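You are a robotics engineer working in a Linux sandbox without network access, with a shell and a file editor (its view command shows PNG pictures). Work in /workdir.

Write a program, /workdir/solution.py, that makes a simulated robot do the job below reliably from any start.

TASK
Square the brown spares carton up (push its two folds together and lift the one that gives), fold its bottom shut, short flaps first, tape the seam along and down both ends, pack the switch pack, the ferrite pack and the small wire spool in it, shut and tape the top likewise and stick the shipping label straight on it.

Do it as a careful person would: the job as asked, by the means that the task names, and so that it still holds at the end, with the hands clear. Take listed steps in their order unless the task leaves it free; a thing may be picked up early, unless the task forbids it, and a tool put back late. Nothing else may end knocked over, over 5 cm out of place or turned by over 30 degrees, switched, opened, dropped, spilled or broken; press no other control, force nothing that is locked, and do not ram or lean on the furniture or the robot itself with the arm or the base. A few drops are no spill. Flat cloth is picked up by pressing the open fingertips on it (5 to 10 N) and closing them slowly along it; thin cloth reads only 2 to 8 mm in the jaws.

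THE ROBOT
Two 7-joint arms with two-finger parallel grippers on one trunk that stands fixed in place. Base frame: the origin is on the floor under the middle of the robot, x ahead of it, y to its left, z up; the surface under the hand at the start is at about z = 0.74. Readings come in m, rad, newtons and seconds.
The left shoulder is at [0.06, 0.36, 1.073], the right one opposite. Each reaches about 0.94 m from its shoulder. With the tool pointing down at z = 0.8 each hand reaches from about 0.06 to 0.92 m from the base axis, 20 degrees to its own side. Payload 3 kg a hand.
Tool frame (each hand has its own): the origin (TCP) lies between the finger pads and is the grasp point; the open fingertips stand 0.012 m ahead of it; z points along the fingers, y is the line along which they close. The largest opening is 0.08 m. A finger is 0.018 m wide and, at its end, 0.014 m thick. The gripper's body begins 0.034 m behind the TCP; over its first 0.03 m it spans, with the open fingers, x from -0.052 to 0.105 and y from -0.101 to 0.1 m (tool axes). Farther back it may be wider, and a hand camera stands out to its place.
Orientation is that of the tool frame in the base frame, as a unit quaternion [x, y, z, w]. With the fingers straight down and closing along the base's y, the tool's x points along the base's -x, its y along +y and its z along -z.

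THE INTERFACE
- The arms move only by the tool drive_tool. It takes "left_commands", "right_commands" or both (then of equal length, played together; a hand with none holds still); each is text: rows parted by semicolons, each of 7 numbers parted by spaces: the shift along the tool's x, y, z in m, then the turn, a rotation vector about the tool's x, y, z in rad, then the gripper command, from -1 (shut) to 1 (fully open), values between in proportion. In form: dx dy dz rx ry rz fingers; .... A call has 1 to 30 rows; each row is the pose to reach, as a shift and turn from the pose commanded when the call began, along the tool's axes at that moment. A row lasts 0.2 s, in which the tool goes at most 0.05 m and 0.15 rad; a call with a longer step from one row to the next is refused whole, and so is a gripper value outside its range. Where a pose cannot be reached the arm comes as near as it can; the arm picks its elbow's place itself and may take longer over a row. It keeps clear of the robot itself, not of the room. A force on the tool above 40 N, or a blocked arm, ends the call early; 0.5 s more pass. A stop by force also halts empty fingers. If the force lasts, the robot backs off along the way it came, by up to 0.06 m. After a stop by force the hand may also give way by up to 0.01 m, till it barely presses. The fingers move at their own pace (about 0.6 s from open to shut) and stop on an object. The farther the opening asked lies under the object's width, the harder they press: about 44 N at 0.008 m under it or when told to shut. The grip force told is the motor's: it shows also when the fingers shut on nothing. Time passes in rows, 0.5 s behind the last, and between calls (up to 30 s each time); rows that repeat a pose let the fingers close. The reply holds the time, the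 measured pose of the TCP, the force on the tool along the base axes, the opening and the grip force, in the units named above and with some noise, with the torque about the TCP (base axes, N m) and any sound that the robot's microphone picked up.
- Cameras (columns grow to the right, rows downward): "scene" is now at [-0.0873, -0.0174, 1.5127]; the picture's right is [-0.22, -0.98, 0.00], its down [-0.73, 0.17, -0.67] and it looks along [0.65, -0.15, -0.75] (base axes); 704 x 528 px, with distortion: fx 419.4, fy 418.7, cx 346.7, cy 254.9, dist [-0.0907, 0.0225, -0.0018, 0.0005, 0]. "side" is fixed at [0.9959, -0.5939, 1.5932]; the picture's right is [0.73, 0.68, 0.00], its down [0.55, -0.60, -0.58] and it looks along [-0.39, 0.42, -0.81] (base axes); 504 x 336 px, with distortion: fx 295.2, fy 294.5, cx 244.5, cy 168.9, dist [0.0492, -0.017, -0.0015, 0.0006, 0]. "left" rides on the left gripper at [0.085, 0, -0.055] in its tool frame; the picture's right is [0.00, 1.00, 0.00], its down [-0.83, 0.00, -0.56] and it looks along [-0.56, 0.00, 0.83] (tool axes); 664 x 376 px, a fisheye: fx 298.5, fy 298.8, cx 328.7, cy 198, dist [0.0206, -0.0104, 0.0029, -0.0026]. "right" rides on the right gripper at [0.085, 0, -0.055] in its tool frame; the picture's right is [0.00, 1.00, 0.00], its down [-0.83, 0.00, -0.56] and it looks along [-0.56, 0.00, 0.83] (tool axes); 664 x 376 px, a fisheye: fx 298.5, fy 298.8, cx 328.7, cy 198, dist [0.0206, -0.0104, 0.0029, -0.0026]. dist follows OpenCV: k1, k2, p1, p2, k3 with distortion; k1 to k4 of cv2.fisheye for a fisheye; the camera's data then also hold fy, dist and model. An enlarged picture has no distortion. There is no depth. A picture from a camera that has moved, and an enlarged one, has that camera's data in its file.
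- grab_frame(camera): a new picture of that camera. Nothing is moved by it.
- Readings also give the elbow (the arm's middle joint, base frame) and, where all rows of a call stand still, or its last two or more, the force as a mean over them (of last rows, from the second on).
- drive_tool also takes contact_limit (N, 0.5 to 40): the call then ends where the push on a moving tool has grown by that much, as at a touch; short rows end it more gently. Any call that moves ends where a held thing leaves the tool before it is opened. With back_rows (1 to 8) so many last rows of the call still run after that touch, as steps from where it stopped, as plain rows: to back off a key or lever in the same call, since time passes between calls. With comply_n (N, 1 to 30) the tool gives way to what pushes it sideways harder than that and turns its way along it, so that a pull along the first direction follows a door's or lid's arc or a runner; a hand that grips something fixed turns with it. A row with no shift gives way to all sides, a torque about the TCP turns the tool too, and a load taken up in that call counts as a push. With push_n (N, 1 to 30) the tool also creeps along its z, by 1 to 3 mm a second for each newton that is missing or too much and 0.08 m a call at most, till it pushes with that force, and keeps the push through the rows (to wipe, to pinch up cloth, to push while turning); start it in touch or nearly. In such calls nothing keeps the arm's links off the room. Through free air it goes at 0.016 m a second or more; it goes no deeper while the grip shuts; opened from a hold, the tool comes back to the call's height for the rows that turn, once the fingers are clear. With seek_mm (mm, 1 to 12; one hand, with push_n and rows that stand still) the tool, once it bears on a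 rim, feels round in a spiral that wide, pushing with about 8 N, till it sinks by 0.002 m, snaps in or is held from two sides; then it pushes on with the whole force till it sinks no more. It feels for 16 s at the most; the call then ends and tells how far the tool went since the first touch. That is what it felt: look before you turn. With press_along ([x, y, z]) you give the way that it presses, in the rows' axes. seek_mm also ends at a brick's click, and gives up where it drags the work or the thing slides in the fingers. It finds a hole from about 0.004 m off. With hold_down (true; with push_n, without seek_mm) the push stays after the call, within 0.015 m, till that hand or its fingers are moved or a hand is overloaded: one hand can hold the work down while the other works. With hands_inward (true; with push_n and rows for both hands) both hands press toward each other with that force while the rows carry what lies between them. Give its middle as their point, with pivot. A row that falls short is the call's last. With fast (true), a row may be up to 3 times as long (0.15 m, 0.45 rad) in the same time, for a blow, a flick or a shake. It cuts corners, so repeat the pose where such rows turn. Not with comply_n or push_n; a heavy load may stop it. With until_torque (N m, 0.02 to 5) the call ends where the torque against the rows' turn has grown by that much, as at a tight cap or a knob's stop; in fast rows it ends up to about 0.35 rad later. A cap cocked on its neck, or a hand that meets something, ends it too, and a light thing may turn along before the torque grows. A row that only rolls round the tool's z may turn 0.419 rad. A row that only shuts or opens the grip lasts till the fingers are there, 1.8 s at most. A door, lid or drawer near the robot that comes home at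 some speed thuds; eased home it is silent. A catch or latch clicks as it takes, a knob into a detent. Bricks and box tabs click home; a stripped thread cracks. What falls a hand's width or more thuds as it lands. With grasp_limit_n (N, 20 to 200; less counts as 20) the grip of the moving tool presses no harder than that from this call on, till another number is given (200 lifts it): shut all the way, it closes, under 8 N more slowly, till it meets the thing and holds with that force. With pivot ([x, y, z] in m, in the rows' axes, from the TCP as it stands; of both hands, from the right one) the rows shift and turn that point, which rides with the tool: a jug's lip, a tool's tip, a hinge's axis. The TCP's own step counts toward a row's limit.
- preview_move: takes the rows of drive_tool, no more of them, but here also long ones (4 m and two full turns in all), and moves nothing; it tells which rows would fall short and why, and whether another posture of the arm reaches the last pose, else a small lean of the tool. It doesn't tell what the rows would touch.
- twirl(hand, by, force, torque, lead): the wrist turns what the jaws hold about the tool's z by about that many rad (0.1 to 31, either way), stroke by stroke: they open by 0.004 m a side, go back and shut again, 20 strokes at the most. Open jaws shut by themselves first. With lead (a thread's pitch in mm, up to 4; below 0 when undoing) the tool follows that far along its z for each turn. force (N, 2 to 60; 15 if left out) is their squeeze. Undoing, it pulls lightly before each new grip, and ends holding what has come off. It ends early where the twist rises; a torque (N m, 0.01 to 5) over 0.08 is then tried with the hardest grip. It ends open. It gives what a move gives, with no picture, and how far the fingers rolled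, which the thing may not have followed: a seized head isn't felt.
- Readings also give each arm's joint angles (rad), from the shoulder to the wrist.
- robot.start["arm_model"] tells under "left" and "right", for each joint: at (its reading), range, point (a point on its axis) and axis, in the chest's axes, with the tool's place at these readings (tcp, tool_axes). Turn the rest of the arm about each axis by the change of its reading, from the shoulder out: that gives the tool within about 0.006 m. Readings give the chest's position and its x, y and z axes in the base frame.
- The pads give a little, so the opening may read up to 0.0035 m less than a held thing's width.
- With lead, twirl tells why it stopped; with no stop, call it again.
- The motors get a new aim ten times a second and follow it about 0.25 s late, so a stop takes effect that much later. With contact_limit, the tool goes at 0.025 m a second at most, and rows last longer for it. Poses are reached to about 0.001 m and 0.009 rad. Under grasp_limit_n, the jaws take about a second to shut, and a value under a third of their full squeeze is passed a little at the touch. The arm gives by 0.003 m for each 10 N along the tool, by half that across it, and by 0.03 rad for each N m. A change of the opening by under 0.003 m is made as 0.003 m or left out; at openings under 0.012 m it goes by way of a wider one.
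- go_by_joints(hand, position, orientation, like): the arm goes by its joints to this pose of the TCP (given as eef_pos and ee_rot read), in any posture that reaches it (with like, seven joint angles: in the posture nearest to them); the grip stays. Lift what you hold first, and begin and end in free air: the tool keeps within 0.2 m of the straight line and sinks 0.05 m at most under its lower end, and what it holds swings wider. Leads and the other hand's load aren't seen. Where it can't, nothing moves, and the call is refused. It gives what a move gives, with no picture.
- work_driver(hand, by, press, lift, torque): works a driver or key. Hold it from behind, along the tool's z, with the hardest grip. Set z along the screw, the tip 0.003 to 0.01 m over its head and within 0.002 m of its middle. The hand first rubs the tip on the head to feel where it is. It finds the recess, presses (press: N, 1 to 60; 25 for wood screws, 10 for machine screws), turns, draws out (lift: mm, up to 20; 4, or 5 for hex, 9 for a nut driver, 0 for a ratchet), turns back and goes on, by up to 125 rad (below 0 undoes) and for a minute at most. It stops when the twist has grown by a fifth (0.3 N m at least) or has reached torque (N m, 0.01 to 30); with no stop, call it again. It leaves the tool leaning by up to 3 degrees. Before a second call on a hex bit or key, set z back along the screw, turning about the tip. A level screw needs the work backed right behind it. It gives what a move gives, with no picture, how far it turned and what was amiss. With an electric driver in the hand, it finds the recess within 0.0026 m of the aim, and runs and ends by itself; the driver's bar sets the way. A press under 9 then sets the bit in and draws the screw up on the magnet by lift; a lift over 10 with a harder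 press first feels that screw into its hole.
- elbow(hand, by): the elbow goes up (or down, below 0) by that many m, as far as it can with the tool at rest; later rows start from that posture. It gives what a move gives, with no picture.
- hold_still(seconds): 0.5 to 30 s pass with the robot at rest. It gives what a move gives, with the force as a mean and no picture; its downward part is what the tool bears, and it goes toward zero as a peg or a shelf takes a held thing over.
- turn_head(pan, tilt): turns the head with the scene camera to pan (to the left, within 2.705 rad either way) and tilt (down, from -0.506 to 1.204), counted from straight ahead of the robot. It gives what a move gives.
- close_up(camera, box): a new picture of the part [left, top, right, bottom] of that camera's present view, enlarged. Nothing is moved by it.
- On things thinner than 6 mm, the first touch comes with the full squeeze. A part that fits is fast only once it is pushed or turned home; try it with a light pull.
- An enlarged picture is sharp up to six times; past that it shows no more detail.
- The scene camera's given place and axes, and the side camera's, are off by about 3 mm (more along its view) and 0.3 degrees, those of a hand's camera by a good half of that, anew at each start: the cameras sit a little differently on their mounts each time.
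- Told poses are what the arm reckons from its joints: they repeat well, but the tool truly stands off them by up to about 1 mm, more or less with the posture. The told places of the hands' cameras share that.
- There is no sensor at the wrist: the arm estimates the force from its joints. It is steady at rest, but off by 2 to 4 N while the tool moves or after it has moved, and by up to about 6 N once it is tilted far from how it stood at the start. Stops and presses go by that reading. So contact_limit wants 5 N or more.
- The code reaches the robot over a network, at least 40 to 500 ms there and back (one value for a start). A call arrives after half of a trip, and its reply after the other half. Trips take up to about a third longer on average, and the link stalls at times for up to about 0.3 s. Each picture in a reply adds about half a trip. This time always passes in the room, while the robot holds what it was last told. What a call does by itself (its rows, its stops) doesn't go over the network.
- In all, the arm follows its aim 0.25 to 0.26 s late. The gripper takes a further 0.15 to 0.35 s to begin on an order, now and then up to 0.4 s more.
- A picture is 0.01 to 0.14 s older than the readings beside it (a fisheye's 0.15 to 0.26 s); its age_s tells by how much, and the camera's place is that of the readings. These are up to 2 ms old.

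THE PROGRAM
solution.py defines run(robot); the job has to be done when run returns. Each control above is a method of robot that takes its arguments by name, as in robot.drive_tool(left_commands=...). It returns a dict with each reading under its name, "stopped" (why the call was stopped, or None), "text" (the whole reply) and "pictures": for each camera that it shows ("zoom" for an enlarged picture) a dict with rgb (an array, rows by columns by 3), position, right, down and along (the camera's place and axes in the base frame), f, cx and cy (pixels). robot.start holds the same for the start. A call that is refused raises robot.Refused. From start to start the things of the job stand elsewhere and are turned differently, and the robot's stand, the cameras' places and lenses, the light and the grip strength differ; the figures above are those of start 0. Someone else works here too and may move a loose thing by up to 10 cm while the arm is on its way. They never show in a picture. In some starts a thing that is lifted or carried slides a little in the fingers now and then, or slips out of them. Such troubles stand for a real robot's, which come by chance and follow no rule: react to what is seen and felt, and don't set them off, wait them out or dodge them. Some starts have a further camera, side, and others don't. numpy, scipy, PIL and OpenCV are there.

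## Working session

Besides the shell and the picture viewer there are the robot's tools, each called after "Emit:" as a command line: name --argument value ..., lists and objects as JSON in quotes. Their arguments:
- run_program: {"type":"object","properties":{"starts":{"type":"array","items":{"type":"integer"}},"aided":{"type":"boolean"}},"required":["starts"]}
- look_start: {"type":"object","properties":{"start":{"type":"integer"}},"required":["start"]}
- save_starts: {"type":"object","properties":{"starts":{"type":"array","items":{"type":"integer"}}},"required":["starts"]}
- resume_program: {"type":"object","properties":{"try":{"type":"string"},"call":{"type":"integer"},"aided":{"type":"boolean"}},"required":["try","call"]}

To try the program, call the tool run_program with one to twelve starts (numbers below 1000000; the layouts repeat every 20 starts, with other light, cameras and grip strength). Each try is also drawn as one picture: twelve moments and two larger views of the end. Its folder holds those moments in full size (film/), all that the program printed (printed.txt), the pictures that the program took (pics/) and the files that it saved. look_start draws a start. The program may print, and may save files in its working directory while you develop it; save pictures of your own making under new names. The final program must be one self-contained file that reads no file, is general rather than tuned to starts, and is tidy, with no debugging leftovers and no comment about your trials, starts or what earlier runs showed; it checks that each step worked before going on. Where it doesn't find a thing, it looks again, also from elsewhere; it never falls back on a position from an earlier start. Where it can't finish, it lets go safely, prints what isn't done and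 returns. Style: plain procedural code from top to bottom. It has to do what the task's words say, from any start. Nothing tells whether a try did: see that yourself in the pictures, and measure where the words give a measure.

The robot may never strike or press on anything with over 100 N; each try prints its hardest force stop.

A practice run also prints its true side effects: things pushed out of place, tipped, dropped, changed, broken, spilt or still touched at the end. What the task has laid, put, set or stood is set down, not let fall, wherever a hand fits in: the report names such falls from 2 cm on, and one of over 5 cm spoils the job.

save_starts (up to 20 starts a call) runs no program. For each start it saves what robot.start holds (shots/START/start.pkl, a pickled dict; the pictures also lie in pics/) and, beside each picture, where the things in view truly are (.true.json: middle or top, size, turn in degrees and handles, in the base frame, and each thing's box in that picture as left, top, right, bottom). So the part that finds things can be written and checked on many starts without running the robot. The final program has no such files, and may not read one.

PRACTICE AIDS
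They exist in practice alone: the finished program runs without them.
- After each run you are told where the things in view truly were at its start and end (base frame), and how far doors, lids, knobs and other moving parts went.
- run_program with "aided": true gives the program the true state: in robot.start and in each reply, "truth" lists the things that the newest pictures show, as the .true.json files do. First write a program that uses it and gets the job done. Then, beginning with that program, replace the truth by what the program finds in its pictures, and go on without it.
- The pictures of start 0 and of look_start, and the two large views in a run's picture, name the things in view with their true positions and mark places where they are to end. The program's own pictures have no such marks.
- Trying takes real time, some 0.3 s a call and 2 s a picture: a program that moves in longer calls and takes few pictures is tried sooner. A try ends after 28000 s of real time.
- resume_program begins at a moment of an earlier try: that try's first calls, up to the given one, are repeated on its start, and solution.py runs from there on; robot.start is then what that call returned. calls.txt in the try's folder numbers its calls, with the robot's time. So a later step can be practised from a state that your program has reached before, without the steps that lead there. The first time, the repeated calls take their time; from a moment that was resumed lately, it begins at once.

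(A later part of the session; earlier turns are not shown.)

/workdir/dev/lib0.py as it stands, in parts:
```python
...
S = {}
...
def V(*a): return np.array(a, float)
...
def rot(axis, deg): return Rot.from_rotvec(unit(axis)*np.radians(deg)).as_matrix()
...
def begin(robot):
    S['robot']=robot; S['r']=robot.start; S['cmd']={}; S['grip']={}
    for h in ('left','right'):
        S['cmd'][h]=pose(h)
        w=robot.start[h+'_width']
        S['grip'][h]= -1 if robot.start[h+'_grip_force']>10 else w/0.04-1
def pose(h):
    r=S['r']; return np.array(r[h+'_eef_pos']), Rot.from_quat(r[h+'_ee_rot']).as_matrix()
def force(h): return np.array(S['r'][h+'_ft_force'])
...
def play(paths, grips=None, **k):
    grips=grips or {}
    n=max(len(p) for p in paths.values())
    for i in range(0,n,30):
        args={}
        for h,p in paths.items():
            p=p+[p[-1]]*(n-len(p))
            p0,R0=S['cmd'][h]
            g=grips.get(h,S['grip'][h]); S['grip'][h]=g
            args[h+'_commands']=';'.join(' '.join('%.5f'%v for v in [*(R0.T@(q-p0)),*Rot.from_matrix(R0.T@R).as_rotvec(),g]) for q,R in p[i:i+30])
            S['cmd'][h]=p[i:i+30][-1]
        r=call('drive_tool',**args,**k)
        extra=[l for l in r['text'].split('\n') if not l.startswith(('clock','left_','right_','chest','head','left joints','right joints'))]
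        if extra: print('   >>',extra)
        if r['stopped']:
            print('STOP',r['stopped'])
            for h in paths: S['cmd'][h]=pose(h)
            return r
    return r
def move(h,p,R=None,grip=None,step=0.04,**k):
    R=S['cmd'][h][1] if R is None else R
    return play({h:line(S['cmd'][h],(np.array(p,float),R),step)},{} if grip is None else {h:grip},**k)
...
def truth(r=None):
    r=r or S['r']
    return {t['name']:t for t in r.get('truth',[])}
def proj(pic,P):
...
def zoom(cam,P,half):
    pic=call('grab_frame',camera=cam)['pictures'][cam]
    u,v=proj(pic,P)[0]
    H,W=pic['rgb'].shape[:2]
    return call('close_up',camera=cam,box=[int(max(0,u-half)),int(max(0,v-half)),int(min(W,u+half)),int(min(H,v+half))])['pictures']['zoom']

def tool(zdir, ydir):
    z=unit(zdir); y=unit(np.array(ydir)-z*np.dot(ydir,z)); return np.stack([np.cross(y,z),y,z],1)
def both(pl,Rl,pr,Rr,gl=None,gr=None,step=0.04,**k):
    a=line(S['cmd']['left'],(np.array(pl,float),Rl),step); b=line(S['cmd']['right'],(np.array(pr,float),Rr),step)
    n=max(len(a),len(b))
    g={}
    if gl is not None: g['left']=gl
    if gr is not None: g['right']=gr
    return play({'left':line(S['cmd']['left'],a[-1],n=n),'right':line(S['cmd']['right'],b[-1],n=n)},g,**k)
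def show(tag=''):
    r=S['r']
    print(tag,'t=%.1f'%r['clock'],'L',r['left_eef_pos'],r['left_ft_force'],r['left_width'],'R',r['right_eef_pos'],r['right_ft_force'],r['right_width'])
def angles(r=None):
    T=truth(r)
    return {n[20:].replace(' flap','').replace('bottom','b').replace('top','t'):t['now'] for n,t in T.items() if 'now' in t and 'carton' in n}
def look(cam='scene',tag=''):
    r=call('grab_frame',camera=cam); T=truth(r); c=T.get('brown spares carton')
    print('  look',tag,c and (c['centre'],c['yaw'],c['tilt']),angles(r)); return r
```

Emit:
run_program --starts '[9]' --aided true

```text
start 9: the program ran to its end; ended at 25 s after 23 calls; force stops 0; side effects: none; picture: runs/004_start9/film.png
truly, at the start (base frame, m): brown spares carton middle [0.581, -0.181, 0.742], turned -95.0 degrees; switch pack middle [0.463, 0.105, 0.757], turned -64.0 degrees; brown spares carton inside top [0.542, -0.177, 0.818], turned -95.0 degrees; ferrite pack middle [0.576, 0.118, 0.756], turned -87.0 degrees; small wire spool middle [0.498, 0.235, 0.756], turned 98.0 degrees; shipping label middle [0.664, 0.177, 0.815], turned -84.0 degrees; label feeder middle [0.697, 0.181, 0.777], turned -84.0 degrees; brown spares carton left bottom flap middle [0.505, -0.139, 0.748], turned to 0.0 degrees (shut 90.0, open 0.0); brown spares carton front bottom flap middle [0.497, -0.173, 0.742], turned to 0.0 degrees (shut 90.0, open 0.0); brown spares carton left wall middle [0.584, -0.146, 0.748], turned to 2.0 degrees (shut 90.0, open 0.0); brown spares carton back bottom flap middle [0.484, -0.322, 0.751], turned to 0.0 degrees (shut 90.0, open 0.0); brown spares carton back wall middle [0.567, -0.33, 0.751], turned to 178.0 degrees (shut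 90.0, open 0.0); brown spares carton left top flap middle [0.664, -0.154, 0.748], turned to 0.0 degrees (shut 90.0, open 0.0); brown spares carton front top flap middle [0.664, -0.189, 0.742], turned to 0.0 degrees (shut 90.0, open 0.0); brown spares carton right bottom flap middle [0.484, -0.358, 0.744], turned to -0.0 degrees (shut 90.0, open 0.0); brown spares carton right wall middle [0.564, -0.365, 0.744], turned to 2.0 degrees (shut 90.0, open 0.0)
truly, at the end (base frame, m): brown spares carton middle [0.581, -0.181, 0.742], turned -95.0 degrees; switch pack middle [0.463, 0.105, 0.757], turned -64.0 degrees; brown spares carton inside top [0.542, -0.177, 0.818], turned -95.0 degrees; ferrite pack middle [0.576, 0.118, 0.756], turned -87.0 degrees; small wire spool middle [0.498, 0.235, 0.756], turned 98.0 degrees; shipping label middle [0.664, 0.177, 0.815], turned -84.0 degrees; brown spares carton left wall middle [0.584, -0.146, 0.748], turned to 2.0 degrees (shut 90.0, open 0.0); brown spares carton right wall middle [0.564, -0.365, 0.744], turned to 2.0 degrees (shut 90.0, open 0.0); brown spares carton back wall middle [0.567, -0.33, 0.751], turned to 178.0 degrees (shut 90.0, open 0.0); brown spares carton left bottom flap middle [0.505, -0.139, 0.748], turned to 0.0 degrees (shut 90.0, open 0.0); brown spares carton left top flap middle [0.664, -0.154, 0.748], turned to 0.0 degrees (shut 90.0, open 0.0); brown spares carton right bottom flap middle [0.484, -0.358, 0.744], turned to -0.0 degrees (shut 90.0, open 0.0); brown spares carton back top flap middle [0.65, -0.338, 0.751], turned to 0.0 degrees (shut 90.0, open 0.0); brown spares carton back bottom flap middle [0.484, -0.322, 0.751], turned to 0.0 degrees (shut 90.0, open 0.0); brown spares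 carton front bottom flap middle [0.497, -0.173, 0.742], turned to 0.0 degrees (shut 90.0, open 0.0); brown spares carton front top flap middle [0.664, -0.189, 0.742], turned to 0.0 degrees (shut 90.0, open 0.0)
truly, parts that move: brown spares carton left bottom flap turns from 90 (shut) to 0 (open) degrees: 0 at the start, 0 to 0 on the way, 0 at the end; brown spares carton front bottom flap turns from 90 (shut) to 0 (open) degrees: 0 at the start, 0 to 0 on the way, 0 at the end; brown spares carton left wall turns from 90 (shut) to 0 (open) degrees: 2 at the start, 2 to 2 on the way, 2 at the end; brown spares carton back bottom flap turns from 90 (shut) to 0 (open) degrees: 0 at the start, 0 to 0 on the way, 0 at the end; brown spares carton back wall turns from 90 (shut) to 0 (open) degrees: 178 at the start, 178 to 178 on the way, 178 at the end; brown spares carton left top flap turns from 90 (shut) to 0 (open) degrees: 0 at the start, 0 to 0 on the way, 0 at the end; brown spares carton front top flap turns from 90 (shut) to 0 (open) degrees: 0 at the start, 0 to 0 on the way, 0 at the end; brown spares carton right bottom flap turns from 90 (shut) to 0 (open) degrees: -0 at the start, -0 to -0 on the way, -0 at the end
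k t': 0.0}
 t=12.2 L [0.5916, -0.0578, 0.7576] [-0.9, 2.1, 0.1] 0.0 R [0.5583, -0.4296, 0.7703] [-0.7, 1.1, -0.2] 0.0
  look  ([0.581, -0.181, 0.742], -95.0, 0) {'right wall': 2.0, 'left wall': 2.0, 'back wall': 178.0, 'right b': -0.0, 'left b': 0.0, 'left t': 0.0, 'back t': 0.0, 'back b': 0.0, 'front b': 0.0}
[-0.0009 -0.2496  0.0303]
4 t=13.7 L [0.5916, -0.0577, 0.7576] [-0.9, 2.1, 0.1] 0.0 R [0.5586, -0.4276, 0.7784] [0.2, 2.3, -0.4] 0.0
  look  ([0.581, -0.181, 0.742], -95.0, 0) {'right wall': 2.0, 'left wall': 2.0, 'back wall': 178.0, 'right b': -0.0, 'left b': 0.0, 'left t': 0.0, 'back t': 0.0, 'back b': 0.0, 'front b': 0.0}
8 t=15.1 L [0.5916, -0.0577, 0.7576] [-0.9, 2.1, 0.1] 0.0 R [0.5586, -0.4264, 0.7868] [-0.7, 0.3, 0.0] 0.0
  look  ([0.581, -0.181, 0.742], -95.0, 0) {'right wall': 2.0, 'left wall': 2.0, 'back wall': 178.0, 'right b': -0.0, 'left b': 0.0, 'left t': 0.0, 'back t': 0.0, 'back b': 0.0, 'front b': 0.0}
14 t=16.7 L [0.5916, -0.0577, 0.7575] [-0.8, 1.9, 0.1] 0.0 R [0.5589, -0.4228, 0.7993] [-0.9, 2.4, 1.1] 0.0
  look  ([0.581, -0.181, 0.742], -95.0, 0) {'right wall': 2.0, 'left wall': 2.0, 'back wall': 178.0, 'right b': -0.0, 'left b': 0.0, 'left t': 0.0, 'back t': 0.0, 'back b': 0.0, 'front b': 0.0}
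20 t=18.3 L [0.5916, -0.0577, 0.7576] [-0.8, 1.9, 0.0] 0.0 R [0.559, -0.4187, 0.8116] [-1.1, 1.8, 1.4] 0.0
  look  ([0.581, -0.181, 0.742], -95.0, 0) {'right wall': 2.0, 'left wall': 2.0, 'back wall': 178.0, 'right b': -0.0, 'left b': 0.0, 'left t': 0.0, 'back t': 0.0, 'back b': 0.0, 'front b': 0.0}
30 t=20.4 L [0.5916, -0.0577, 0.7576] [-0.6, 2.3, -0.3] 0.0 R [0.5609, -0.4074, 0.8299] [-1.2, 2.0, 0.6] 0.0
  look  ([0.581, -0.181, 0.742], -95.0, 0) {'left wall': 2.0, 'right wall': 2.0, 'back wall': 178.0, 'left b': 0.0, 'left t': 0.0, 'right b': -0.0, 'back t': 0.0, 'back b': 0.0, 'front b': 0.0}
40 t=22.4 L [0.5916, -0.0577, 0.7575] [-0.6, 2.3, -0.3] 0.0 R [0.5621, -0.393, 0.8472] [0.0, 1.1, 0.2] 0.0
  look  ([0.581, -0.181, 0.742], -95.0, 0) {'left wall': 2.0, 'right wall': 2.0, 'back wall': 178.0, 'left b': 0.0, 'left t': 0.0, 'right b': -0.0, 'back t': 0.0, 'back b': 0.0, 'front b': 0.0, 'front t': 0.0}
50 t=24.4 L [0.5916, -0.0577, 0.7576] [-0.6, 2.1, -0.2] 0.0 R [0.5637, -0.3741, 0.862] [-1.3, 2.2, 0.0] 0.0
  look  ([0.581, -0.181, 0.742], -95.0, 0) {'left wall': 2.0, 'right wall': 2.0, 'back wall': 178.0, 'left b': 0.0, 'left t': 0.0, 'right b': -0.0, 'back t': 0.0, 'back b': 0.0, 'front b': 0.0, 'front t': 0.0}
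22.277942657470703
```

```bash
cd /workdir; head -c 3000 runs/004_start9/printed.txt
```

```text
[[-0.0755 -0.9962 -0.0436]
 [-0.8627  0.0872 -0.4981]
 [ 0.5     0.     -0.866 ]] [[ 0.0854  0.9962  0.0174]
 [ 0.9761 -0.0872  0.1992]
 [ 0.2     0.     -0.9798]]
 t=3.3 L [0.593, -0.046, 0.86] [1.2, 4.1, 0.4] 0.0 R [0.5555, -0.4658, 0.8605] [-0.4, 1.4, 0.5] 0.0
 t=4.7 L [0.5935, -0.0467, 0.7693] [0.9, 2.1, 0.7] 0.0 R [0.5557, -0.4648, 0.769] [0.3, 0.8, 1.7] 0.0
   >> ["stopped in row 1 (left hand): the force on the tool changed by as much as was asked; the commanded pose now lies on the row's line, as far along as the tool got"]
STOP stopped in row 1 (left hand): the force on the tool changed by as much as was asked; the commanded pose now lies on the row's line, as far along as the tool got
 t=6.4 L [0.5934, -0.0463, 0.7545] [1.0, 1.1, 0.7] 0.0 R [0.5556, -0.4649, 0.7696] [-0.2, 0.9, 2.6] 0.0
   >> ["stopped in row 1 (right hand): the force on the tool changed by as much as was asked; the commanded pose now lies on the row's line, as far along as the tool got"]
STOP stopped in row 1 (right hand): the force on the tool changed by as much as was asked; the commanded pose now lies on the row's line, as far along as the tool got
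 t=7.7 L [0.5933, -0.0464, 0.7548] [0.7, 0.8, 0.7] 0.0 R [0.5562, -0.4652, 0.7669] [-1.2, 1.2, 3.4] 0.0
 t=8.5 L [0.5923, -0.0467, 0.7576] [0.4, 2.2, -0.6] 0.0 R [0.5558, -0.4643, 0.7703] [-0.5, 0.0, 1.1] 0.0
 t=9.8 L [0.5916, -0.0577, 0.7575] [-0.9, 2.0, 0.0] 0.0 R [0.5557, -0.4643, 0.7702] [-0.4, 0.0, 1.4] 0.0
  look  ([0.581, -0.181, 0.742], -95.0, 0) {'left wall': 2.0, 'right wall': 2.0, 'left b': 0.0, 'left t': 0.0, 'right b': -0.0, 'back wall': 178.0, 'front b': 0.0, 'front t': 0.0, 'back t': 0.0}
 t=12.2 L [0.5916, -0.0578, 0.7576] [-0.9, 2.1, 0.1] 0.0 R [0.5583, -0.4296, 0.7703] [-0.7, 1.1, -0.2] 0.0
  look  ([0.581, -0.181, 0.742], -95.0, 0) {'right wall': 2.0, 'left wall': 2.0, 'back wall': 178.0, 'right b': -0.0, 'left b': 0.0, 'left t': 0.0, 'back t': 0.0, 'back b': 0.0, 'front b': 0.0}
[-0.0009 -0.2496  0.0303]
4 t=13.7 L [0.5916, -0.0577, 0.7576] [-0.9, 2.1, 0.1] 0.0 R [0.5586, -0.4276, 0.7784] [0.2, 2.3, -0.4] 0.0
  look  ([0.581, -0.181, 0.742], -95.0, 0) {'right wall': 2.0, 'left wall': 2.0, 'back wall': 178.0, 'right b': -0.0, 'left b': 0.0, 'left t': 0.0, 'back t': 0.0, 'back b': 0.0, 'front b': 0.0}
8 t=15.1 L [0.5916, -0.0577, 0.7576] [-0.9, 2.1, 0.1] 0.0 R [0.5586, -0.4264, 0.7868] [-0.7, 0.3, 0.0] 0.0
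  look  ([0.581, -0.181, 0.742], -95.0, 0) {'right wall': 2.0, 'left wall': 2.0, 'back wall': 178.0, 'right b': -0.0, 'left b': 0.0, 'left t': 0.0, 'back t': 0.0, 'back b': 0.0, 'front b': 0.0}
14 t=16.7 L [0.5916, -0.0577, 0.7575] [-0.8, 1.9, 0.1] 0.0 R [0.5589, -0.4228, 0.7993] [-0.9, 2.4, 1.1] 0.0
  look  ([0.581, -0.181, 0.742], -95.0, 0) {'right wall': 2.0, 'left wall': 2.0, 'back wall': 178.0, 'right b': -0.0, 'left b': 0.0, 'left t': 0.0, 'back t': 0.0, 'back b': 0.0, 'front b': 0.0}
20 t=18.3 L [0.5916, -0.0577, 0.7576] [-0.8, 1.9, 0.0] 0.0 R [0.559, -0.4187, 0.8116] [-1.1, 1.8, 1.4] 0.0
  look 
```

```bash
cd /workdir; cat > dev/util.py <<'EOF'
import sys,json,glob,pickle
sys.path.insert(0,'/workdir/dev')
from lib0 import *
def loadpic(f):
    d=json.load(open(f[:-4]+'.json'))
    for k in ('position','right','down','along','dist'):
        if k in d: d[k]=np.array(d[k],float)
    d['rgb']=cv2.imread(f)[:,:,::-1].copy(); return d
def starttruth(i):
    T={}
    for f in glob.glob(f'/workdir/shots/{i}/pics/*.true.json'):
        for t in json.load(open(f))['things']: T[t['name']]=t
    return T
def ortho(pic,o,ex,ey,w,h,res):
    # picture of the plane through o; columns along ex, rows along ey
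    u,v=np.meshgrid((np.arange(w)-w/2)*res,(np.arange(h)-h/2)*res)
    P=o+u[...,None]*ex+v[...,None]*ey
    m=proj(pic,P.reshape(-1,3)).reshape(h,w,2).astype(np.float32)
    return cv2.remap(pic['rgb'],m[...,0],m[...,1],cv2.INTER_LINEAR)
def sheet(ims,cols,out,scale=1):
    h=max(i.shape[0] for i in ims); w=max(i.shape[1] for i in ims)
    rows=(len(ims)+cols-1)//cols
    I=np.zeros((rows*h,cols*w,3),np.uint8)
    for j,i in enumerate(ims): I[j//cols*h:j//cols*h+i.shape[0],j%cols*w:j%cols*w+i.shape[1]]=i
    if scale!=1: I=cv2.resize(I,None,fx=scale,fy=scale,interpolation=cv2.INTER_AREA)
    cv2.imwrite(out,I[:,:,::-1])
EOF
cat > dev/sheet.py <<'EOF'
from util import *
# usage: sheet.py glob cols scale
fs=[]
for g in sys.argv[3:]: fs+=sorted(glob.glob(g))
ims=[]
for f in fs:
    i=cv2.imread(f)[:,:,::-1].copy(); cv2.putText(i,os.path.basename(f)[:-4],(5,22),0,0.8,(255,255,0),2); ims.append(i)
sheet(ims,int(sys.argv[1]),'/workdir/pics/a.png',float(sys.argv[2]))
EOF
cd dev; python3 - <<'EOF'
from util import *
ims=[]
for i in range(20):
    T=starttruth(i); c=T['brown spares carton']; B=rot(Z,c['yaw']+90)
    pic=loadpic(f'/workdir/shots/{i}/pics/000_scene.png')
    im=ortho(pic,V(*c['centre'][:2],0.745)+B@V(0.03,-0.05,0),-B@Y,-B@X,440,280,0.0025)
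    cv2.putText(im,str(i),(5,22),0,0.8,(255,255,0),2); ims.append(im)
sheet(ims,4,'/workdir/pics/a.png')
EOF
```

```text
(no output)
```

View /workdir/pics/a.png

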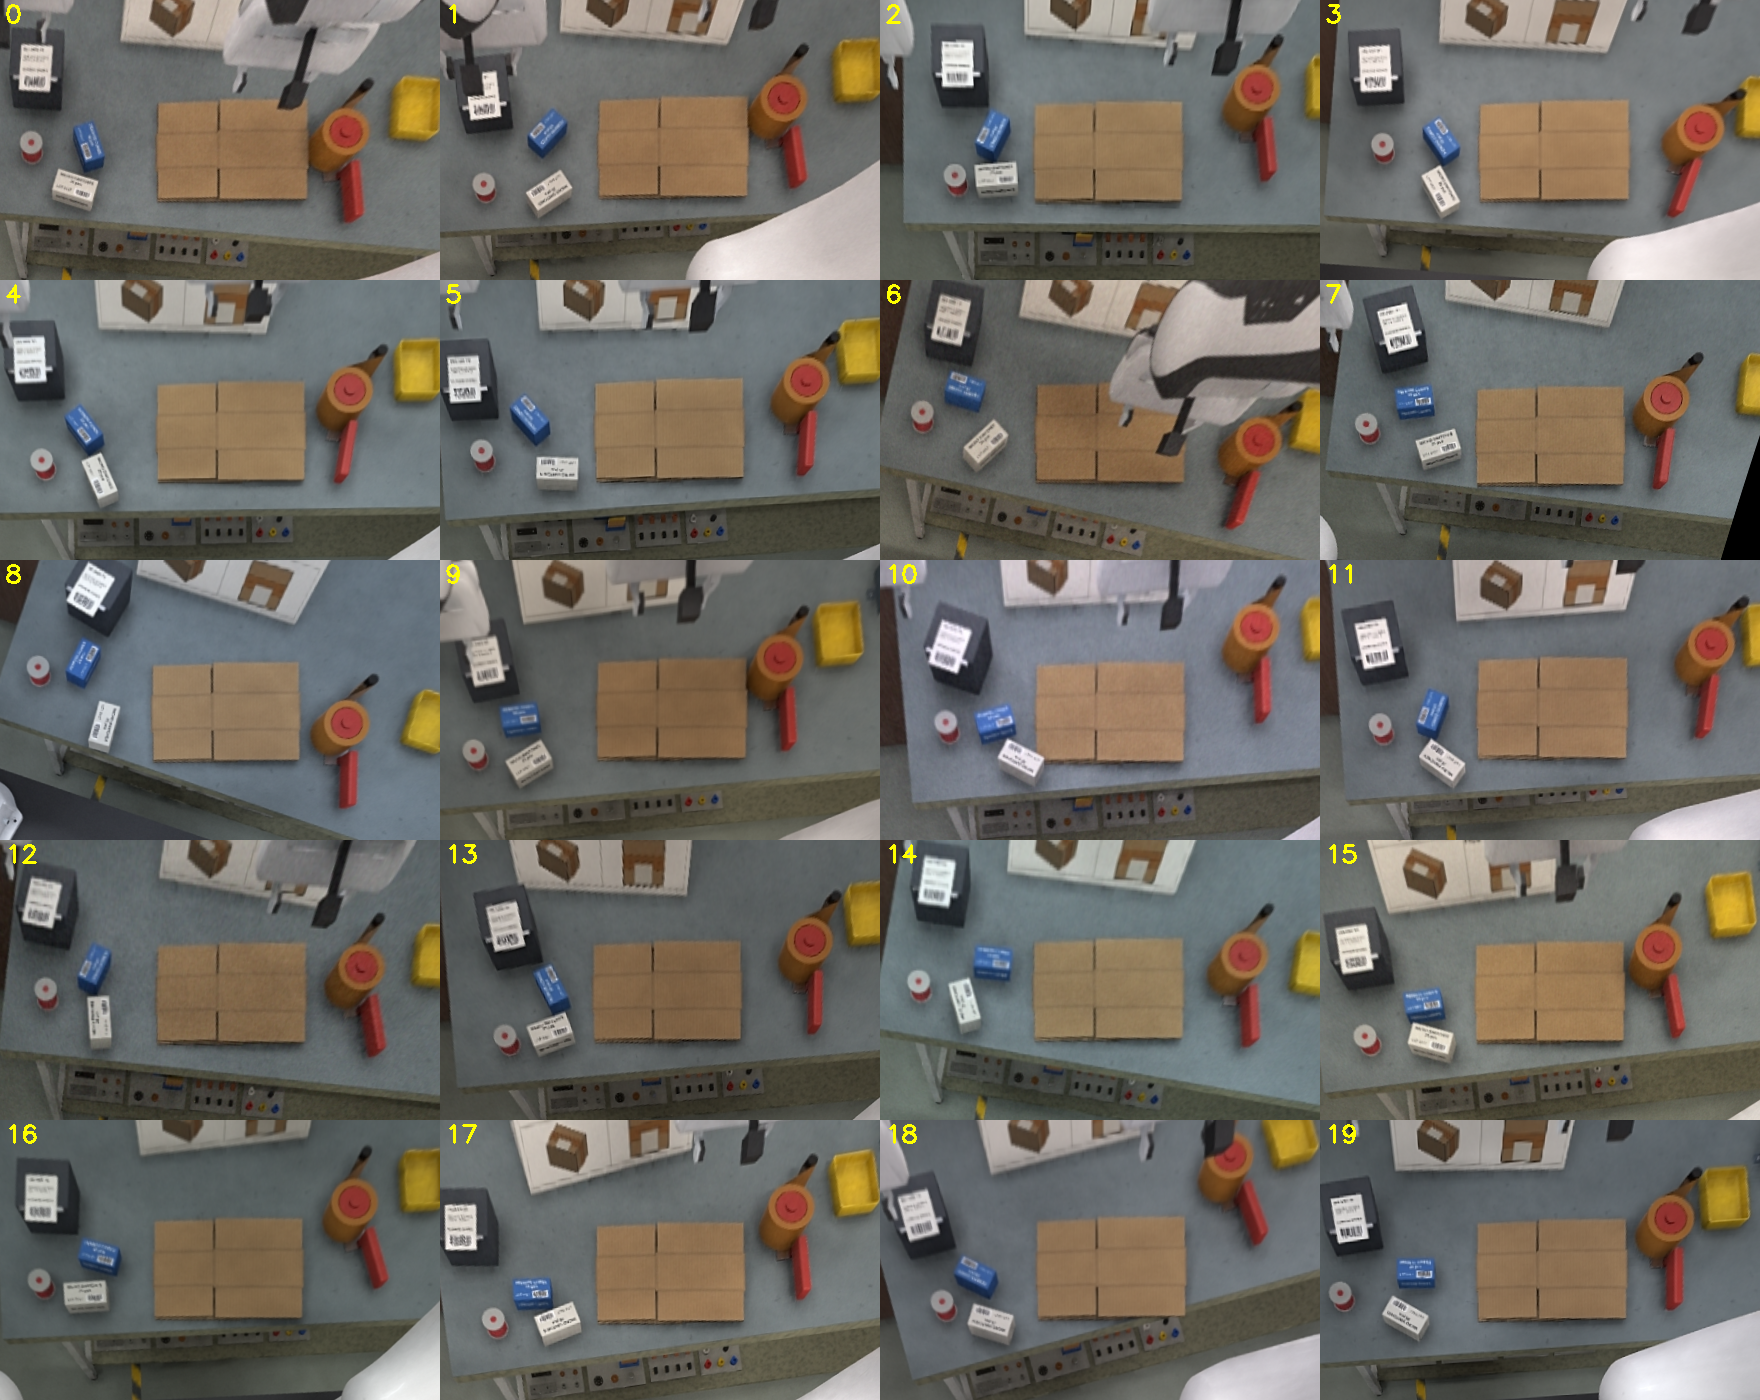

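```bash
cd /workdir; python3 - <<'EOF'
s=open('/workdir/dev/lib0.py').read()
s=s.replace("if extra: print('   >>',extra)","if extra: print('   >>',[e[:230] for e in extra])").replace("            print('STOP',r['stopped'])\n","")
s=s.replace("""    return {n[20:].replace(' flap','').replace('bottom','b').replace('top','t'):t['now'] for n,t in T.items() if 'now' in t and 'carton' in n}""",
"""    return ' '.join('%s=%.0f'%(''.join(w[0] for w in n[20:].replace(' flap','').split()),t['now']) for n,t in sorted(T.items()) if 'now' in t and 'carton' in n)""")
open('/workdir/dev/lib0.py','w').write(s)
EOF
cat > dev/e2.py <<'EOF'
def run(robot):
    t0=time.time()
    begin(robot)
    T=truth(robot.start); c=T['brown spares carton']
    yaw=c['yaw']+90; B=rot(Z,yaw); o=V(*c['centre'][:2],0.74)
    W=lambda *p:o+B@V(*p)
    RL=B@tool([0,-0.5,-0.866],[-1,0,0]); RR=B@tool([0,0.2,-0.98],[1,0,0])
    both(W(0,0.135,0.12),RL,W(0,-0.285,0.12),RR,-1,-1); show()
    both(W(0,0.135,0.03),RL,W(0,-0.285,0.03),RR); show()
    move('left',W(0,0.135,0.0),contact_limit=6); show()
    move('right',W(0,-0.285,0.0),contact_limit=6); show()
    zl=pose('left')[0][2]-0.74+0.001; zr=pose('right')[0][2]-0.74+0.001
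    both(W(0,0.135,zl),RL,W(0,-0.285,zr),RR); show()
    move('left',W(0,0.124,zl),step=0.005); show(); look()
    move('right',W(0,-0.25,zr),contact_limit=8); show(); look()
    p=B.T@(pose('right')[0]-o); print(p)
    L=0.15
    for th in [4,8,14,20,30,40,50]:
        t=np.radians(th)
        move('right',W(0,p[1]+L*(1-np.cos(t))+0.002,zr+L*np.sin(t)*0.8),step=0.005); show(th); look()
    print(time.time()-t0)
EOF
cat dev/lib0.py dev/e2.py > solution.py
```

```text
(no output)
```

Emit:
run_program --starts '[11]' --aided true

```text
start 11: the program ran to its end; ended at 32 s after 23 calls; force stops 0; side effects: spares carton right is still touched; spares carton left is still touched; picture: runs/005_start11/film.png
truly, at the start (base frame, m): brown spares carton middle [0.528, -0.166, 0.742], turned -94.0 degrees; switch pack middle [0.397, 0.037, 0.757], turned 50.0 degrees; brown spares carton inside top [0.489, -0.164, 0.818], turned -94.0 degrees; ferrite pack middle [0.52, 0.053, 0.756], turned 156.0 degrees; small wire spool middle [0.491, 0.179, 0.756], turned 55.0 degrees; shipping label middle [0.639, 0.168, 0.815], turned -82.0 degrees; label feeder middle [0.671, 0.173, 0.777], turned -82.0 degrees; brown spares carton back bottom flap middle [0.434, -0.31, 0.751], turned to 0.0 degrees (shut 90.0, open 0.0); brown spares carton front bottom flap middle [0.445, -0.16, 0.742], turned to 0.0 degrees (shut 90.0, open 0.0); brown spares carton left bottom flap middle [0.451, -0.126, 0.748], turned to 0.0 degrees (shut 90.0, open 0.0); brown spares carton back wall middle [0.517, -0.316, 0.751], turned to 178.0 degrees (shut 90.0, open 0.0); brown spares carton left wall middle [0.531, -0.131, 0.748], turned to 2.0 degrees (shut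 90.0, open 0.0); brown spares carton right bottom flap middle [0.435, -0.345, 0.744], turned to -0.0 degrees (shut 90.0, open 0.0); brown spares carton right wall middle [0.515, -0.351, 0.744], turned to 2.0 degrees (shut 90.0, open 0.0); brown spares carton back top flap middle [0.601, -0.322, 0.751], turned to 0.0 degrees (shut 90.0, open 0.0); brown spares carton left top flap middle [0.611, -0.137, 0.748], turned to 0.0 degrees (shut 90.0, open 0.0)
truly, at the end (base frame, m): brown spares carton middle [0.536, -0.117, 0.771], turned -95.0 degrees; switch pack middle [0.397, 0.037, 0.757], turned 50.0 degrees; brown spares carton inside top [0.498, -0.094, 0.845], turned -95.0 degrees; ferrite pack middle [0.52, 0.053, 0.756], turned 156.0 degrees; small wire spool middle [0.491, 0.179, 0.756], turned 55.0 degrees; shipping label middle [0.639, 0.168, 0.815], turned -82.0 degrees; brown spares carton left wall middle [0.539, -0.082, 0.768], turned to 2.1 degrees (shut 90.0, open 0.0); brown spares carton right wall middle [0.521, -0.295, 0.822], turned to 2.0 degrees (shut 90.0, open 0.0); brown spares carton left top flap middle [0.618, -0.089, 0.768], turned to 0.0 degrees (shut 90.0, open 0.0); brown spares carton left bottom flap middle [0.459, -0.075, 0.768], turned to 0.0 degrees (shut 90.0, open 0.0); brown spares carton right top flap middle [0.6, -0.301, 0.822], turned to -0.0 degrees (shut 90.0, open 0.0); brown spares carton right bottom flap middle [0.441, -0.288, 0.822], turned to -0.0 degrees (shut 90.0, open 0.0); brown spares carton front top flap middle [0.619, -0.124, 0.771], turned to -0.0 degrees (shut 90.0, open 0.0); brown spares carton front bottom flap middle [0.452, -0.11, 0.771], turned to -0.0 degrees (shut 90.0, open 0.0); brown spares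 carton back wall middle [0.524, -0.259, 0.819], turned to 178.0 degrees (shut 90.0, open 0.0); brown spares carton back top flap middle [0.607, -0.266, 0.819], turned to 0.0 degrees (shut 90.0, open 0.0)
truly, parts that move: brown spares carton back bottom flap turns from 90 (shut) to 0 (open) degrees: 0 at the start, 0 to 0 on the way, 0 at the end; brown spares carton front bottom flap turns from 90 (shut) to 0 (open) degrees: 0 at the start, 0 to 0 on the way, -0 at the end; brown spares carton left bottom flap turns from 90 (shut) to 0 (open) degrees: 0 at the start, 0 to 0 on the way, 0 at the end; brown spares carton back wall turns from 90 (shut) to 0 (open) degrees: 178 at the start, 178 to 178 on the way, 178 at the end; brown spares carton left wall turns from 90 (shut) to 0 (open) degrees: 2 at the start, 2 to 2.1 on the way, 2.1 at the end; brown spares carton right bottom flap turns from 90 (shut) to 0 (open) degrees: -0 at the start, -0 to -0 on the way, -0 at the end; brown spares carton right wall turns from 90 (shut) to 0 (open) degrees: 2 at the start, 2 to 2 on the way, 2 at the end; brown spares carton back top flap turns from 90 (shut) to 0 (open) degrees: 0 at the start, 0 to 0 on the way, 0 at the end
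ce on the tool changed by as much as was asked; the commanded pose now lies on the row's line, as far along as the tool got"]
 t=6.9 L [0.5374, -0.0307, 0.7585] [0.8, 0.5, 1.3] 0.0 R [0.5079, -0.4501, 0.7703] [0.7, -0.4, 0.5] 0.0
   >> ["stopped in row 1 (right hand): the force on the tool changed by as much as was asked; the commanded pose now lies on the row's line, as far along as the tool got"]
 t=8.9 L [0.5376, -0.0309, 0.7585] [1.2, 0.9, 2.4] 0.0 R [0.508, -0.4495, 0.754] [1.3, -0.1, -0.3] 0.0
 t=10.1 L [0.5373, -0.0306, 0.7594] [2.3, 0.2, 1.4] 0.0 R [0.508, -0.4507, 0.7549] [0.6, -1.0, -0.4] 0.0
 t=11.6 L [0.5371, -0.0419, 0.7597] [1.4, 0.9, 0.9] 0.0 R [0.508, -0.4506, 0.7549] [0.4, -0.9, -0.4] 0.0
  look  ([0.528, -0.166, 0.742], -94.0, 0) bt=0 bw=178 fb=0 ft=0 lb=0 lt=0 lw=2 rb=-0 rt=-0 rw=2
 t=14.6 L [0.5381, -0.0394, 0.7604] [1.6, 4.5, 3.1] 0.0 R [0.5104, -0.4186, 0.7551] [1.0, -6.3, -0.5] 0.0
  look  ([0.53, -0.149, 0.742], -94.0, 0) bt=0 bw=178 fb=0 ft=0 lb=0 lt=0 lw=2 rb=-0 rt=-0 rw=2
[ 0.0001 -0.2532  0.0151]
4 t=16.6 L [0.5381, -0.0394, 0.7606] [1.5, 4.5, 3.5] 0.0 R [0.5107, -0.4186, 0.7627] [0.8, -5.6, -1.2] 0.0
  look  ([0.53, -0.148, 0.744], -94.0, 1) bt=0 bw=178 fb=0 ft=0 lb=0 lt=0 lw=2 rb=-0 rt=-0 rw=2
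8 t=18.7 L [0.5381, -0.0395, 0.7608] [1.7, 4.5, 3.2] 0.0 R [0.5108, -0.4179, 0.7714] [0.7, -5.6, -2.1] 0.0
  look  ([0.53, -0.148, 0.747], -94.0, 3) bt=0 bw=178 fb=0 ft=0 lb=0 lt=0 lw=2 rb=-0 rt=-0 rw=2
14 t=20.8 L [0.5383, -0.0388, 0.7611] [1.7, 6.1, 3.9] 0.0 R [0.5103, -0.4159, 0.7837] [0.2, -8.1, -0.3] 0.0
  look  ([0.53, -0.147, 0.751], -94.0, 5) bt=0 bw=178 fb=0 ft=0 lb=0 lt=0 lw=2 rb=-0 rt=-0 rw=2
20 t=23.1 L [0.539, -0.0371, 0.7612] [1.8, 9.1, 4.3] 0.0 R [0.5109, -0.4127, 0.7966] [0.8, -12.1, -0.7] 0.0
  look  ([0.531, -0.145, 0.754], -94.0, 7) bt=0 bw=178 fb=0 ft=0 lb=0 lt=0 lw=2 rb=-0 rt=-0 rw=2
30 t=25.6 L [0.5404, -0.0341, 0.7616] [2.1, 17.1, 6.0] 0.0 R [0.5121, -0.4052, 0.8172] [-1.4, -20.7, 2.5] 0.0
  look  ([0.532, -0.14, 0.761], -94.0, 10) bt=0 bw=178 fb=0 ft=0 lb=0 lt=0 lw=2 rb=-0 rt=-0 rw=2
40 t=28.3 L [0.5409, -0.0357, 0.7649] [1.0, 16.1, 11.7] 0.0 R [0.5132, -0.3909, 0.834] [-0.3, -23.7, 2.5] 0.0
  look  ([0.534, -0.128, 0.766], -95.0, 13) bt=0 bw=178 fb=-0 ft=-0 lb=0 lt=0 lw=2 rb=-0 rt=-0 rw=2
50 t=30.9 L [0.5431, -0.0308, 0.7669] [1.6, 25.3, 17.6] 0.0 R [0.515, -0.3768, 0.8504] [-2.7, -35.0, 8.0] 0.0
  look  ([0.536, -0.117, 0.771], -95.0, 15) bt=0 bw=178 fb=-0 ft=-0 lb=0 lt=0 lw=2 rb=-0 rt=-0 rw=2
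39.18800735473633
```

```bash
cd /workdir; cat > dev/e2.py <<'EOF'
def run(robot):
    t0=time.time()
    begin(robot)
    T=truth(robot.start); c=T['brown spares carton']
    yaw=c['yaw']+90; B=rot(Z,yaw); o=V(*c['centre'][:2],0.74)
    W=lambda *p:o+B@V(*p)
    RL=B@tool([0,0,-1],[1,0,0]); RR=B@tool([0,0,-1],[-1,0,0])
    both(W(0,0.128,0.12),RL,W(0,-0.28,0.12),RR,-1,-1); show()
    both(W(0,0.128,0.025),RL,W(0,-0.28,0.025),RR); show()
    move('left',W(0,0.128,0.0),contact_limit=6); show()
    move('right',W(0,-0.28,0.0),contact_limit=6); show()
    zl=pose('left')[0][2]-0.74+0.0005; zr=pose('right')[0][2]-0.74+0.0005
    both(W(0,0.128,zl),RL,W(0,-0.28,zr),RR); show()
    move('left',W(0,0.119,zl),step=0.005); show(); look()
    move('right',W(0,-0.25,zr),contact_limit=8); show(); look()
    p=B.T@(pose('right')[0]-o); print(p)
    zoom('right',pose('right')[0],60); zoom('left',pose('left')[0],60)
    for k in range(1,7):
        move('right',W(0,p[1]+0.0015*k,zr),step=0.005); show(k); look()
        if force('right')[1]<-28: break
    p=B.T@(S['cmd']['right'][0]-o)
    L=0.15
    for th in [2,4,8,14,20,30,40,50]:
        t=np.radians(th)
        move('right',W(0,p[1]+L*(1-np.cos(t)),zr+L*np.sin(t)),step=0.005); show(th); look()
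    print(time.time()-t0)
EOF
cat dev/lib0.py dev/e2.py > solution.py
```

```text
(no output)
```

Emit:
run_program --starts '[11]' --aided true

```text
start 11: the program ran to its end; ended at 48 s after 41 calls; force stops 0; side effects: spares carton right is still touched; spares carton back is still touched; spares carton left is still touched; picture: runs/006_start11/film.png
truly, at the start (base frame, m): brown spares carton middle [0.528, -0.166, 0.742], turned -94.0 degrees; switch pack middle [0.397, 0.037, 0.757], turned 50.0 degrees; brown spares carton inside top [0.489, -0.164, 0.818], turned -94.0 degrees; ferrite pack middle [0.52, 0.053, 0.756], turned 156.0 degrees; small wire spool middle [0.491, 0.179, 0.756], turned 55.0 degrees; shipping label middle [0.639, 0.168, 0.815], turned -82.0 degrees; label feeder middle [0.671, 0.173, 0.777], turned -82.0 degrees; brown spares carton back bottom flap middle [0.434, -0.31, 0.751], turned to 0.0 degrees (shut 90.0, open 0.0); brown spares carton front bottom flap middle [0.445, -0.16, 0.742], turned to 0.0 degrees (shut 90.0, open 0.0); brown spares carton left bottom flap middle [0.451, -0.126, 0.748], turned to 0.0 degrees (shut 90.0, open 0.0); brown spares carton back wall middle [0.517, -0.316, 0.751], turned to 178.0 degrees (shut 90.0, open 0.0); brown spares carton left wall middle [0.531, -0.131, 0.748], turned to 2.0 degrees (shut 90.0, open 0.0); brown spares carton right bottom flap middle [0.435, -0.345, 0.744], turned to -0.0 degrees (shut 90.0, open 0.0); brown spares carton right wall middle [0.515, -0.351, 0.744], turned to 2.0 degrees (shut 90.0, open 0.0); brown spares carton back top flap middle [0.601, -0.322, 0.751], turned to 0.0 degrees (shut 90.0, open 0.0); brown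 spares carton left top flap middle [0.611, -0.137, 0.748], turned to 0.0 degrees (shut 90.0, open 0.0)
truly, at the end (base frame, m): brown spares carton middle [0.53, -0.159, 0.742], turned -94.0 degrees; switch pack middle [0.397, 0.037, 0.757], turned 50.0 degrees; brown spares carton inside top [0.49, -0.157, 0.819], turned -94.0 degrees; ferrite pack middle [0.52, 0.053, 0.756], turned 156.0 degrees; small wire spool middle [0.491, 0.179, 0.756], turned 55.0 degrees; shipping label middle [0.639, 0.168, 0.815], turned -82.0 degrees; brown spares carton left wall middle [0.534, -0.096, 0.803], turned to 50.1 degrees (shut 90.0, open 0.0); brown spares carton right wall middle [0.518, -0.318, 0.8], turned to 50.1 degrees (shut 90.0, open 0.0); brown spares carton left top flap middle [0.614, -0.102, 0.803], turned to 0.0 degrees (shut 90.0, open 0.0); brown spares carton left bottom flap middle [0.454, -0.09, 0.803], turned to 0.0 degrees (shut 90.0, open 0.0); brown spares carton back wall middle [0.523, -0.255, 0.861], turned to 129.9 degrees (shut 90.0, open 0.0); brown spares carton right bottom flap middle [0.439, -0.313, 0.8], turned to -0.0 degrees (shut 90.0, open 0.0); brown spares carton right top flap middle [0.598, -0.324, 0.8], turned to -0.0 degrees (shut 90.0, open 0.0); brown spares carton back bottom flap middle [0.439, -0.249, 0.861], turned to 0.0 degrees (shut 90.0, open 0.0); brown spares carton back top flap middle [0.607, -0.261, 0.861], turned to 0.0 degrees (shut 90.0, open 0.0); brown spares carton front top flap middle [0.613, -0.165, 0.742], turned to 0.0 degrees (shut 90.0, open 0.0)
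truly, parts that move: brown spares carton back bottom flap turns from 90 (shut) to 0 (open) degrees: 0 at the start, 0 to 0 on the way, 0 at the end; brown spares carton front bottom flap turns from 90 (shut) to 0 (open) degrees: 0 at the start, 0 to 0 on the way, 0 at the end; brown spares carton left bottom flap turns from 90 (shut) to 0 (open) degrees: 0 at the start, 0 to 0 on the way, 0 at the end; brown spares carton back wall turns from 90 (shut) to 0 (open) degrees: 178 at the start, 129.9 to 178 on the way, 129.9 at the end; brown spares carton left wall turns from 90 (shut) to 0 (open) degrees: 2 at the start, 2 to 50.1 on the way, 50.1 at the end; brown spares carton right bottom flap turns from 90 (shut) to 0 (open) degrees: -0 at the start, -0 to -0 on the way, -0 at the end; brown spares carton right wall turns from 90 (shut) to 0 (open) degrees: 2 at the start, 2 to 50.1 on the way, 50.1 at the end; brown spares carton back top flap turns from 90 (shut) to 0 (open) degrees: 0 at the start, 0 to 0 on the way, 0 at the end
lw=2 rb=-0 rt=-0 rw=2
3 t=22.0 L [0.5376, -0.0431, 0.7524] [1.2, 5.8, 0.9] 0.0 R [0.509, -0.4294, 0.7536] [1.1, -7.4, -1.2] 0.0
  look  ([0.53, -0.161, 0.742], -94.0, 0) bb=0 bt=0 bw=178 fb=0 lb=0 lt=0 lw=2 rb=-0 rt=-0 rw=2
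4 t=23.8 L [0.5376, -0.0421, 0.7523] [1.4, 7.4, 1.6] 0.0 R [0.5097, -0.4286, 0.7535] [1.0, -10.1, -2.0] 0.0
  look  ([0.53, -0.16, 0.742], -94.0, 0) bb=0 bt=0 bw=178 fb=0 lb=0 lt=0 lw=2 rb=-0 rt=-0 rw=2
5 t=25.6 L [0.5377, -0.0416, 0.7523] [1.3, 9.1, 1.8] 0.0 R [0.5092, -0.4276, 0.7537] [-0.4, -11.3, -1.3] 0.0
  look  ([0.53, -0.16, 0.742], -94.0, 0) bb=0 bt=0 bw=178 fb=0 lb=0 lt=0 lw=2 rb=-0 rt=-0 rw=2
6 t=27.5 L [0.5383, -0.0408, 0.7522] [1.8, 11.1, 1.9] 0.0 R [0.5088, -0.4266, 0.7535] [1.4, -12.9, -1.6] 0.0
  look  ([0.53, -0.158, 0.742], -94.0, 0) bb=0 bw=178 fb=0 ft=0 lb=0 lt=0 lw=2 rb=-0 rt=-0 rw=2
2 t=29.6 L [0.5383, -0.0407, 0.7522] [1.8, 11.2, 1.8] 0.0 R [0.509, -0.4264, 0.7578] [0.6, -11.8, -1.8] 0.0
  look  ([0.53, -0.158, 0.742], -94.0, 0) bb=0 bw=178 fb=0 ft=0 lb=0 lt=0 lw=2 rb=-0 rt=-0 rw=2
4 t=31.6 L [0.5383, -0.0407, 0.7522] [1.7, 11.2, 2.3] 0.0 R [0.5095, -0.4264, 0.7628] [-0.1, -11.5, -2.3] 0.0
  look  ([0.53, -0.159, 0.744], -94.0, 1) bb=0 bw=178 fb=0 ft=0 lb=0 lt=0 lw=2 rb=-0 rt=-0 rw=2
8 t=33.8 L [0.5386, -0.0397, 0.752] [1.7, 12.6, 1.9] 0.0 R [0.5097, -0.4253, 0.7739] [-0.7, -13.2, -0.8] 0.0
  look  ([0.53, -0.158, 0.747], -94.0, 3) bb=0 bw=178 fb=0 ft=0 lb=0 lt=0 lw=2 rb=-0 rt=-0 rw=2
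14 t=36.3 L [0.5388, -0.0392, 0.752] [1.9, 13.9, 2.1] 0.0 R [0.5097, -0.4237, 0.7891] [0.2, -16.0, 0.6] 0.0
  look  ([0.53, -0.157, 0.751], -94.0, 5) bb=0 bw=178 fb=0 ft=0 lb=0 lt=0 lw=2 rb=-0 rt=-0 rw=2
20 t=38.7 L [0.5389, -0.0379, 0.7519] [3.2, 17.2, 3.4] 0.0 R [0.5102, -0.4204, 0.8048] [0.2, -20.4, 0.9] 0.0
  look  ([0.53, -0.155, 0.755], -94.0, 7) bb=0 bw=178 fb=0 ft=0 lb=0 lt=0 lw=2 rb=-0 rt=-0 rw=2
30 t=41.4 L [0.5383, -0.0393, 0.7518] [1.9, 13.9, 2.8] 0.0 R [0.5111, -0.4069, 0.8297] [0.6, -14.1, 3.5] 0.0
  look  ([0.53, -0.158, 0.742], -94.0, 0) bb=0 bt=0 bw=150 ft=0 lb=0 lt=0 lw=30 rb=-0 rt=-0 rw=30
40 t=44.4 L [0.5383, -0.0392, 0.7519] [2.4, 13.6, 2.1] 0.0 R [0.5124, -0.3914, 0.8523] [-1.0, -12.3, 6.6] 0.0
  look  ([0.53, -0.159, 0.742], -94.0, 0) bb=0 bt=0 bw=140 ft=0 lb=0 lt=0 lw=40 rb=-0 rt=-0 rw=40
50 t=47.1 L [0.5383, -0.0391, 0.7518] [1.9, 14.2, 2.3] 0.0 R [0.5138, -0.3737, 0.8705] [0.8, -13.8, 4.6] 0.0
  look  ([0.53, -0.159, 0.742], -94.0, 0) bb=0 bt=0 bw=130 ft=0 lb=0 lt=0 lw=50 rb=-0 rt=-0 rw=50
82.10741806030273
```

```bash
cd /workdir; cat $(ls -d runs/* | tail -1)/printed.txt | cut -c1-170 | head -24; cd dev; python3 sheet.py 2 0.7 "$(ls -d ../runs/* | tail -1)/pics/*zoom.png"
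```

```text
 t=3.4 L [0.5368, -0.0388, 0.8598] [0.8, -0.2, 0.4] 0.0 R [0.5079, -0.4453, 0.8605] [0.7, -0.1, 0.2] 0.0
 t=4.9 L [0.5377, -0.0388, 0.7649] [1.1, 0.1, 1.3] 0.0 R [0.5085, -0.4453, 0.7657] [1.6, -1.0, 0.4] 0.0
   >> ["stopped in row 1 (left hand): the force on the tool changed by as much as was asked; the commanded pose now lies on the row's line, as far along as the tool got"]
 t=6.8 L [0.5365, -0.0384, 0.752] [-0.6, 0.3, 1.9] 0.0 R [0.5079, -0.4455, 0.7653] [0.6, -1.3, 0.7] 0.0
   >> ["stopped in row 1 (right hand): the force on the tool changed by as much as was asked; the commanded pose now lies on the row's line, as far along as the tool got"
 t=8.7 L [0.5367, -0.0383, 0.7521] [0.3, 0.6, 1.3] 0.0 R [0.5081, -0.4454, 0.7524] [0.1, -1.0, 0.6] 0.0
 t=9.9 L [0.5367, -0.0384, 0.752] [0.4, 0.7, 1.3] 0.0 R [0.5082, -0.4455, 0.7524] [-0.1, -0.9, 0.6] 0.0
 t=11.2 L [0.5363, -0.0474, 0.7526] [0.8, 0.6, 0.2] 0.0 R [0.5082, -0.4454, 0.7524] [0.0, -1.0, 0.5] 0.0
  look  ([0.528, -0.166, 0.742], -94.0, 0) bt=0 bw=178 fb=0 ft=0 lb=0 lt=0 lw=2 rb=-0 rt=-0 rw=2
   >> ["stopped in row 1 (right hand): the force on the tool changed by as much as was asked; the commanded pose now lies on the row's line, as far along as the tool got"
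 t=13.9 L [0.5373, -0.0448, 0.7523] [1.1, 1.0, 0.5] 0.0 R [0.5095, -0.4313, 0.7525] [0.2, -2.4, 1.2] 0.0
  look  ([0.529, -0.163, 0.742], -94.0, 0) bb=0 bt=0 bw=178 fb=0 lb=0 lt=0 lw=2 rb=-0 rt=-0 rw=2
[ 0.0001 -0.2659  0.0125]
1 t=18.4 L [0.5373, -0.0445, 0.7523] [1.1, 2.1, 0.0] 0.0 R [0.5096, -0.4309, 0.7534] [-0.5, -1.5, -0.5] 0.0
  look  ([0.529, -0.163, 0.742], -94.0, 0) bb=0 bt=0 bw=178 fb=0 lb=0 lt=0 lw=2 rb=-0 rt=-0 rw=2
2 t=20.2 L [0.5377, -0.0437, 0.7524] [1.4, 4.1, 0.5] 0.0 R [0.5094, -0.4301, 0.7535] [0.7, -4.5, -1.0] 0.0
  look  ([0.53, -0.162, 0.742], -94.0, 0) bb=0 bt=0 bw=178 fb=0 lb=0 lt=0 lw=2 rb=-0 rt=-0 rw=2
3 t=22.0 L [0.5376, -0.0431, 0.7524] [1.2, 5.8, 0.9] 0.0 R [0.509, -0.4294, 0.7536] [1.1, -7.4, -1.2] 0.0
  look  ([0.53, -0.161, 0.742], -94.0, 0) bb=0 bt=0 bw=178 fb=0 lb=0 lt=0 lw=2 rb=-0 rt=-0 rw=2
4 t=23.8 L [0.5376, -0.0421, 0.7523] [1.4, 7.4, 1.6] 0.0 R [0.5097, -0.4286, 0.7535] [1.0, -10.1, -2.0] 0.0
  look  ([0.53, -0.16, 0.742], -94.0, 0) bb=0 bt=0 bw=178 fb=0 lb=0 lt=0 lw=2 rb=-0 rt=-0 rw=2
5 t=25.6 L [0.5377, -0.0416, 0.7523] [1.3, 9.1, 1.8] 0.0 R [0.5092, -0.4276, 0.7537] [-0.4, -11.3, -1.3] 0.0
  look  ([0.53, -0.16, 0.742], -94.0, 0) bb=0 bt=0 bw=178 fb=0 lb=0 lt=0 lw=2 rb=-0 rt=-0 rw=2
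6 t=27.5 L [0.5383, -0.0408, 0.7522] [1.8, 11.1, 1.9] 0.0 R [0.5088, -0.4266, 0.7535] [1.4, -12.9, -1.6] 0.0
```

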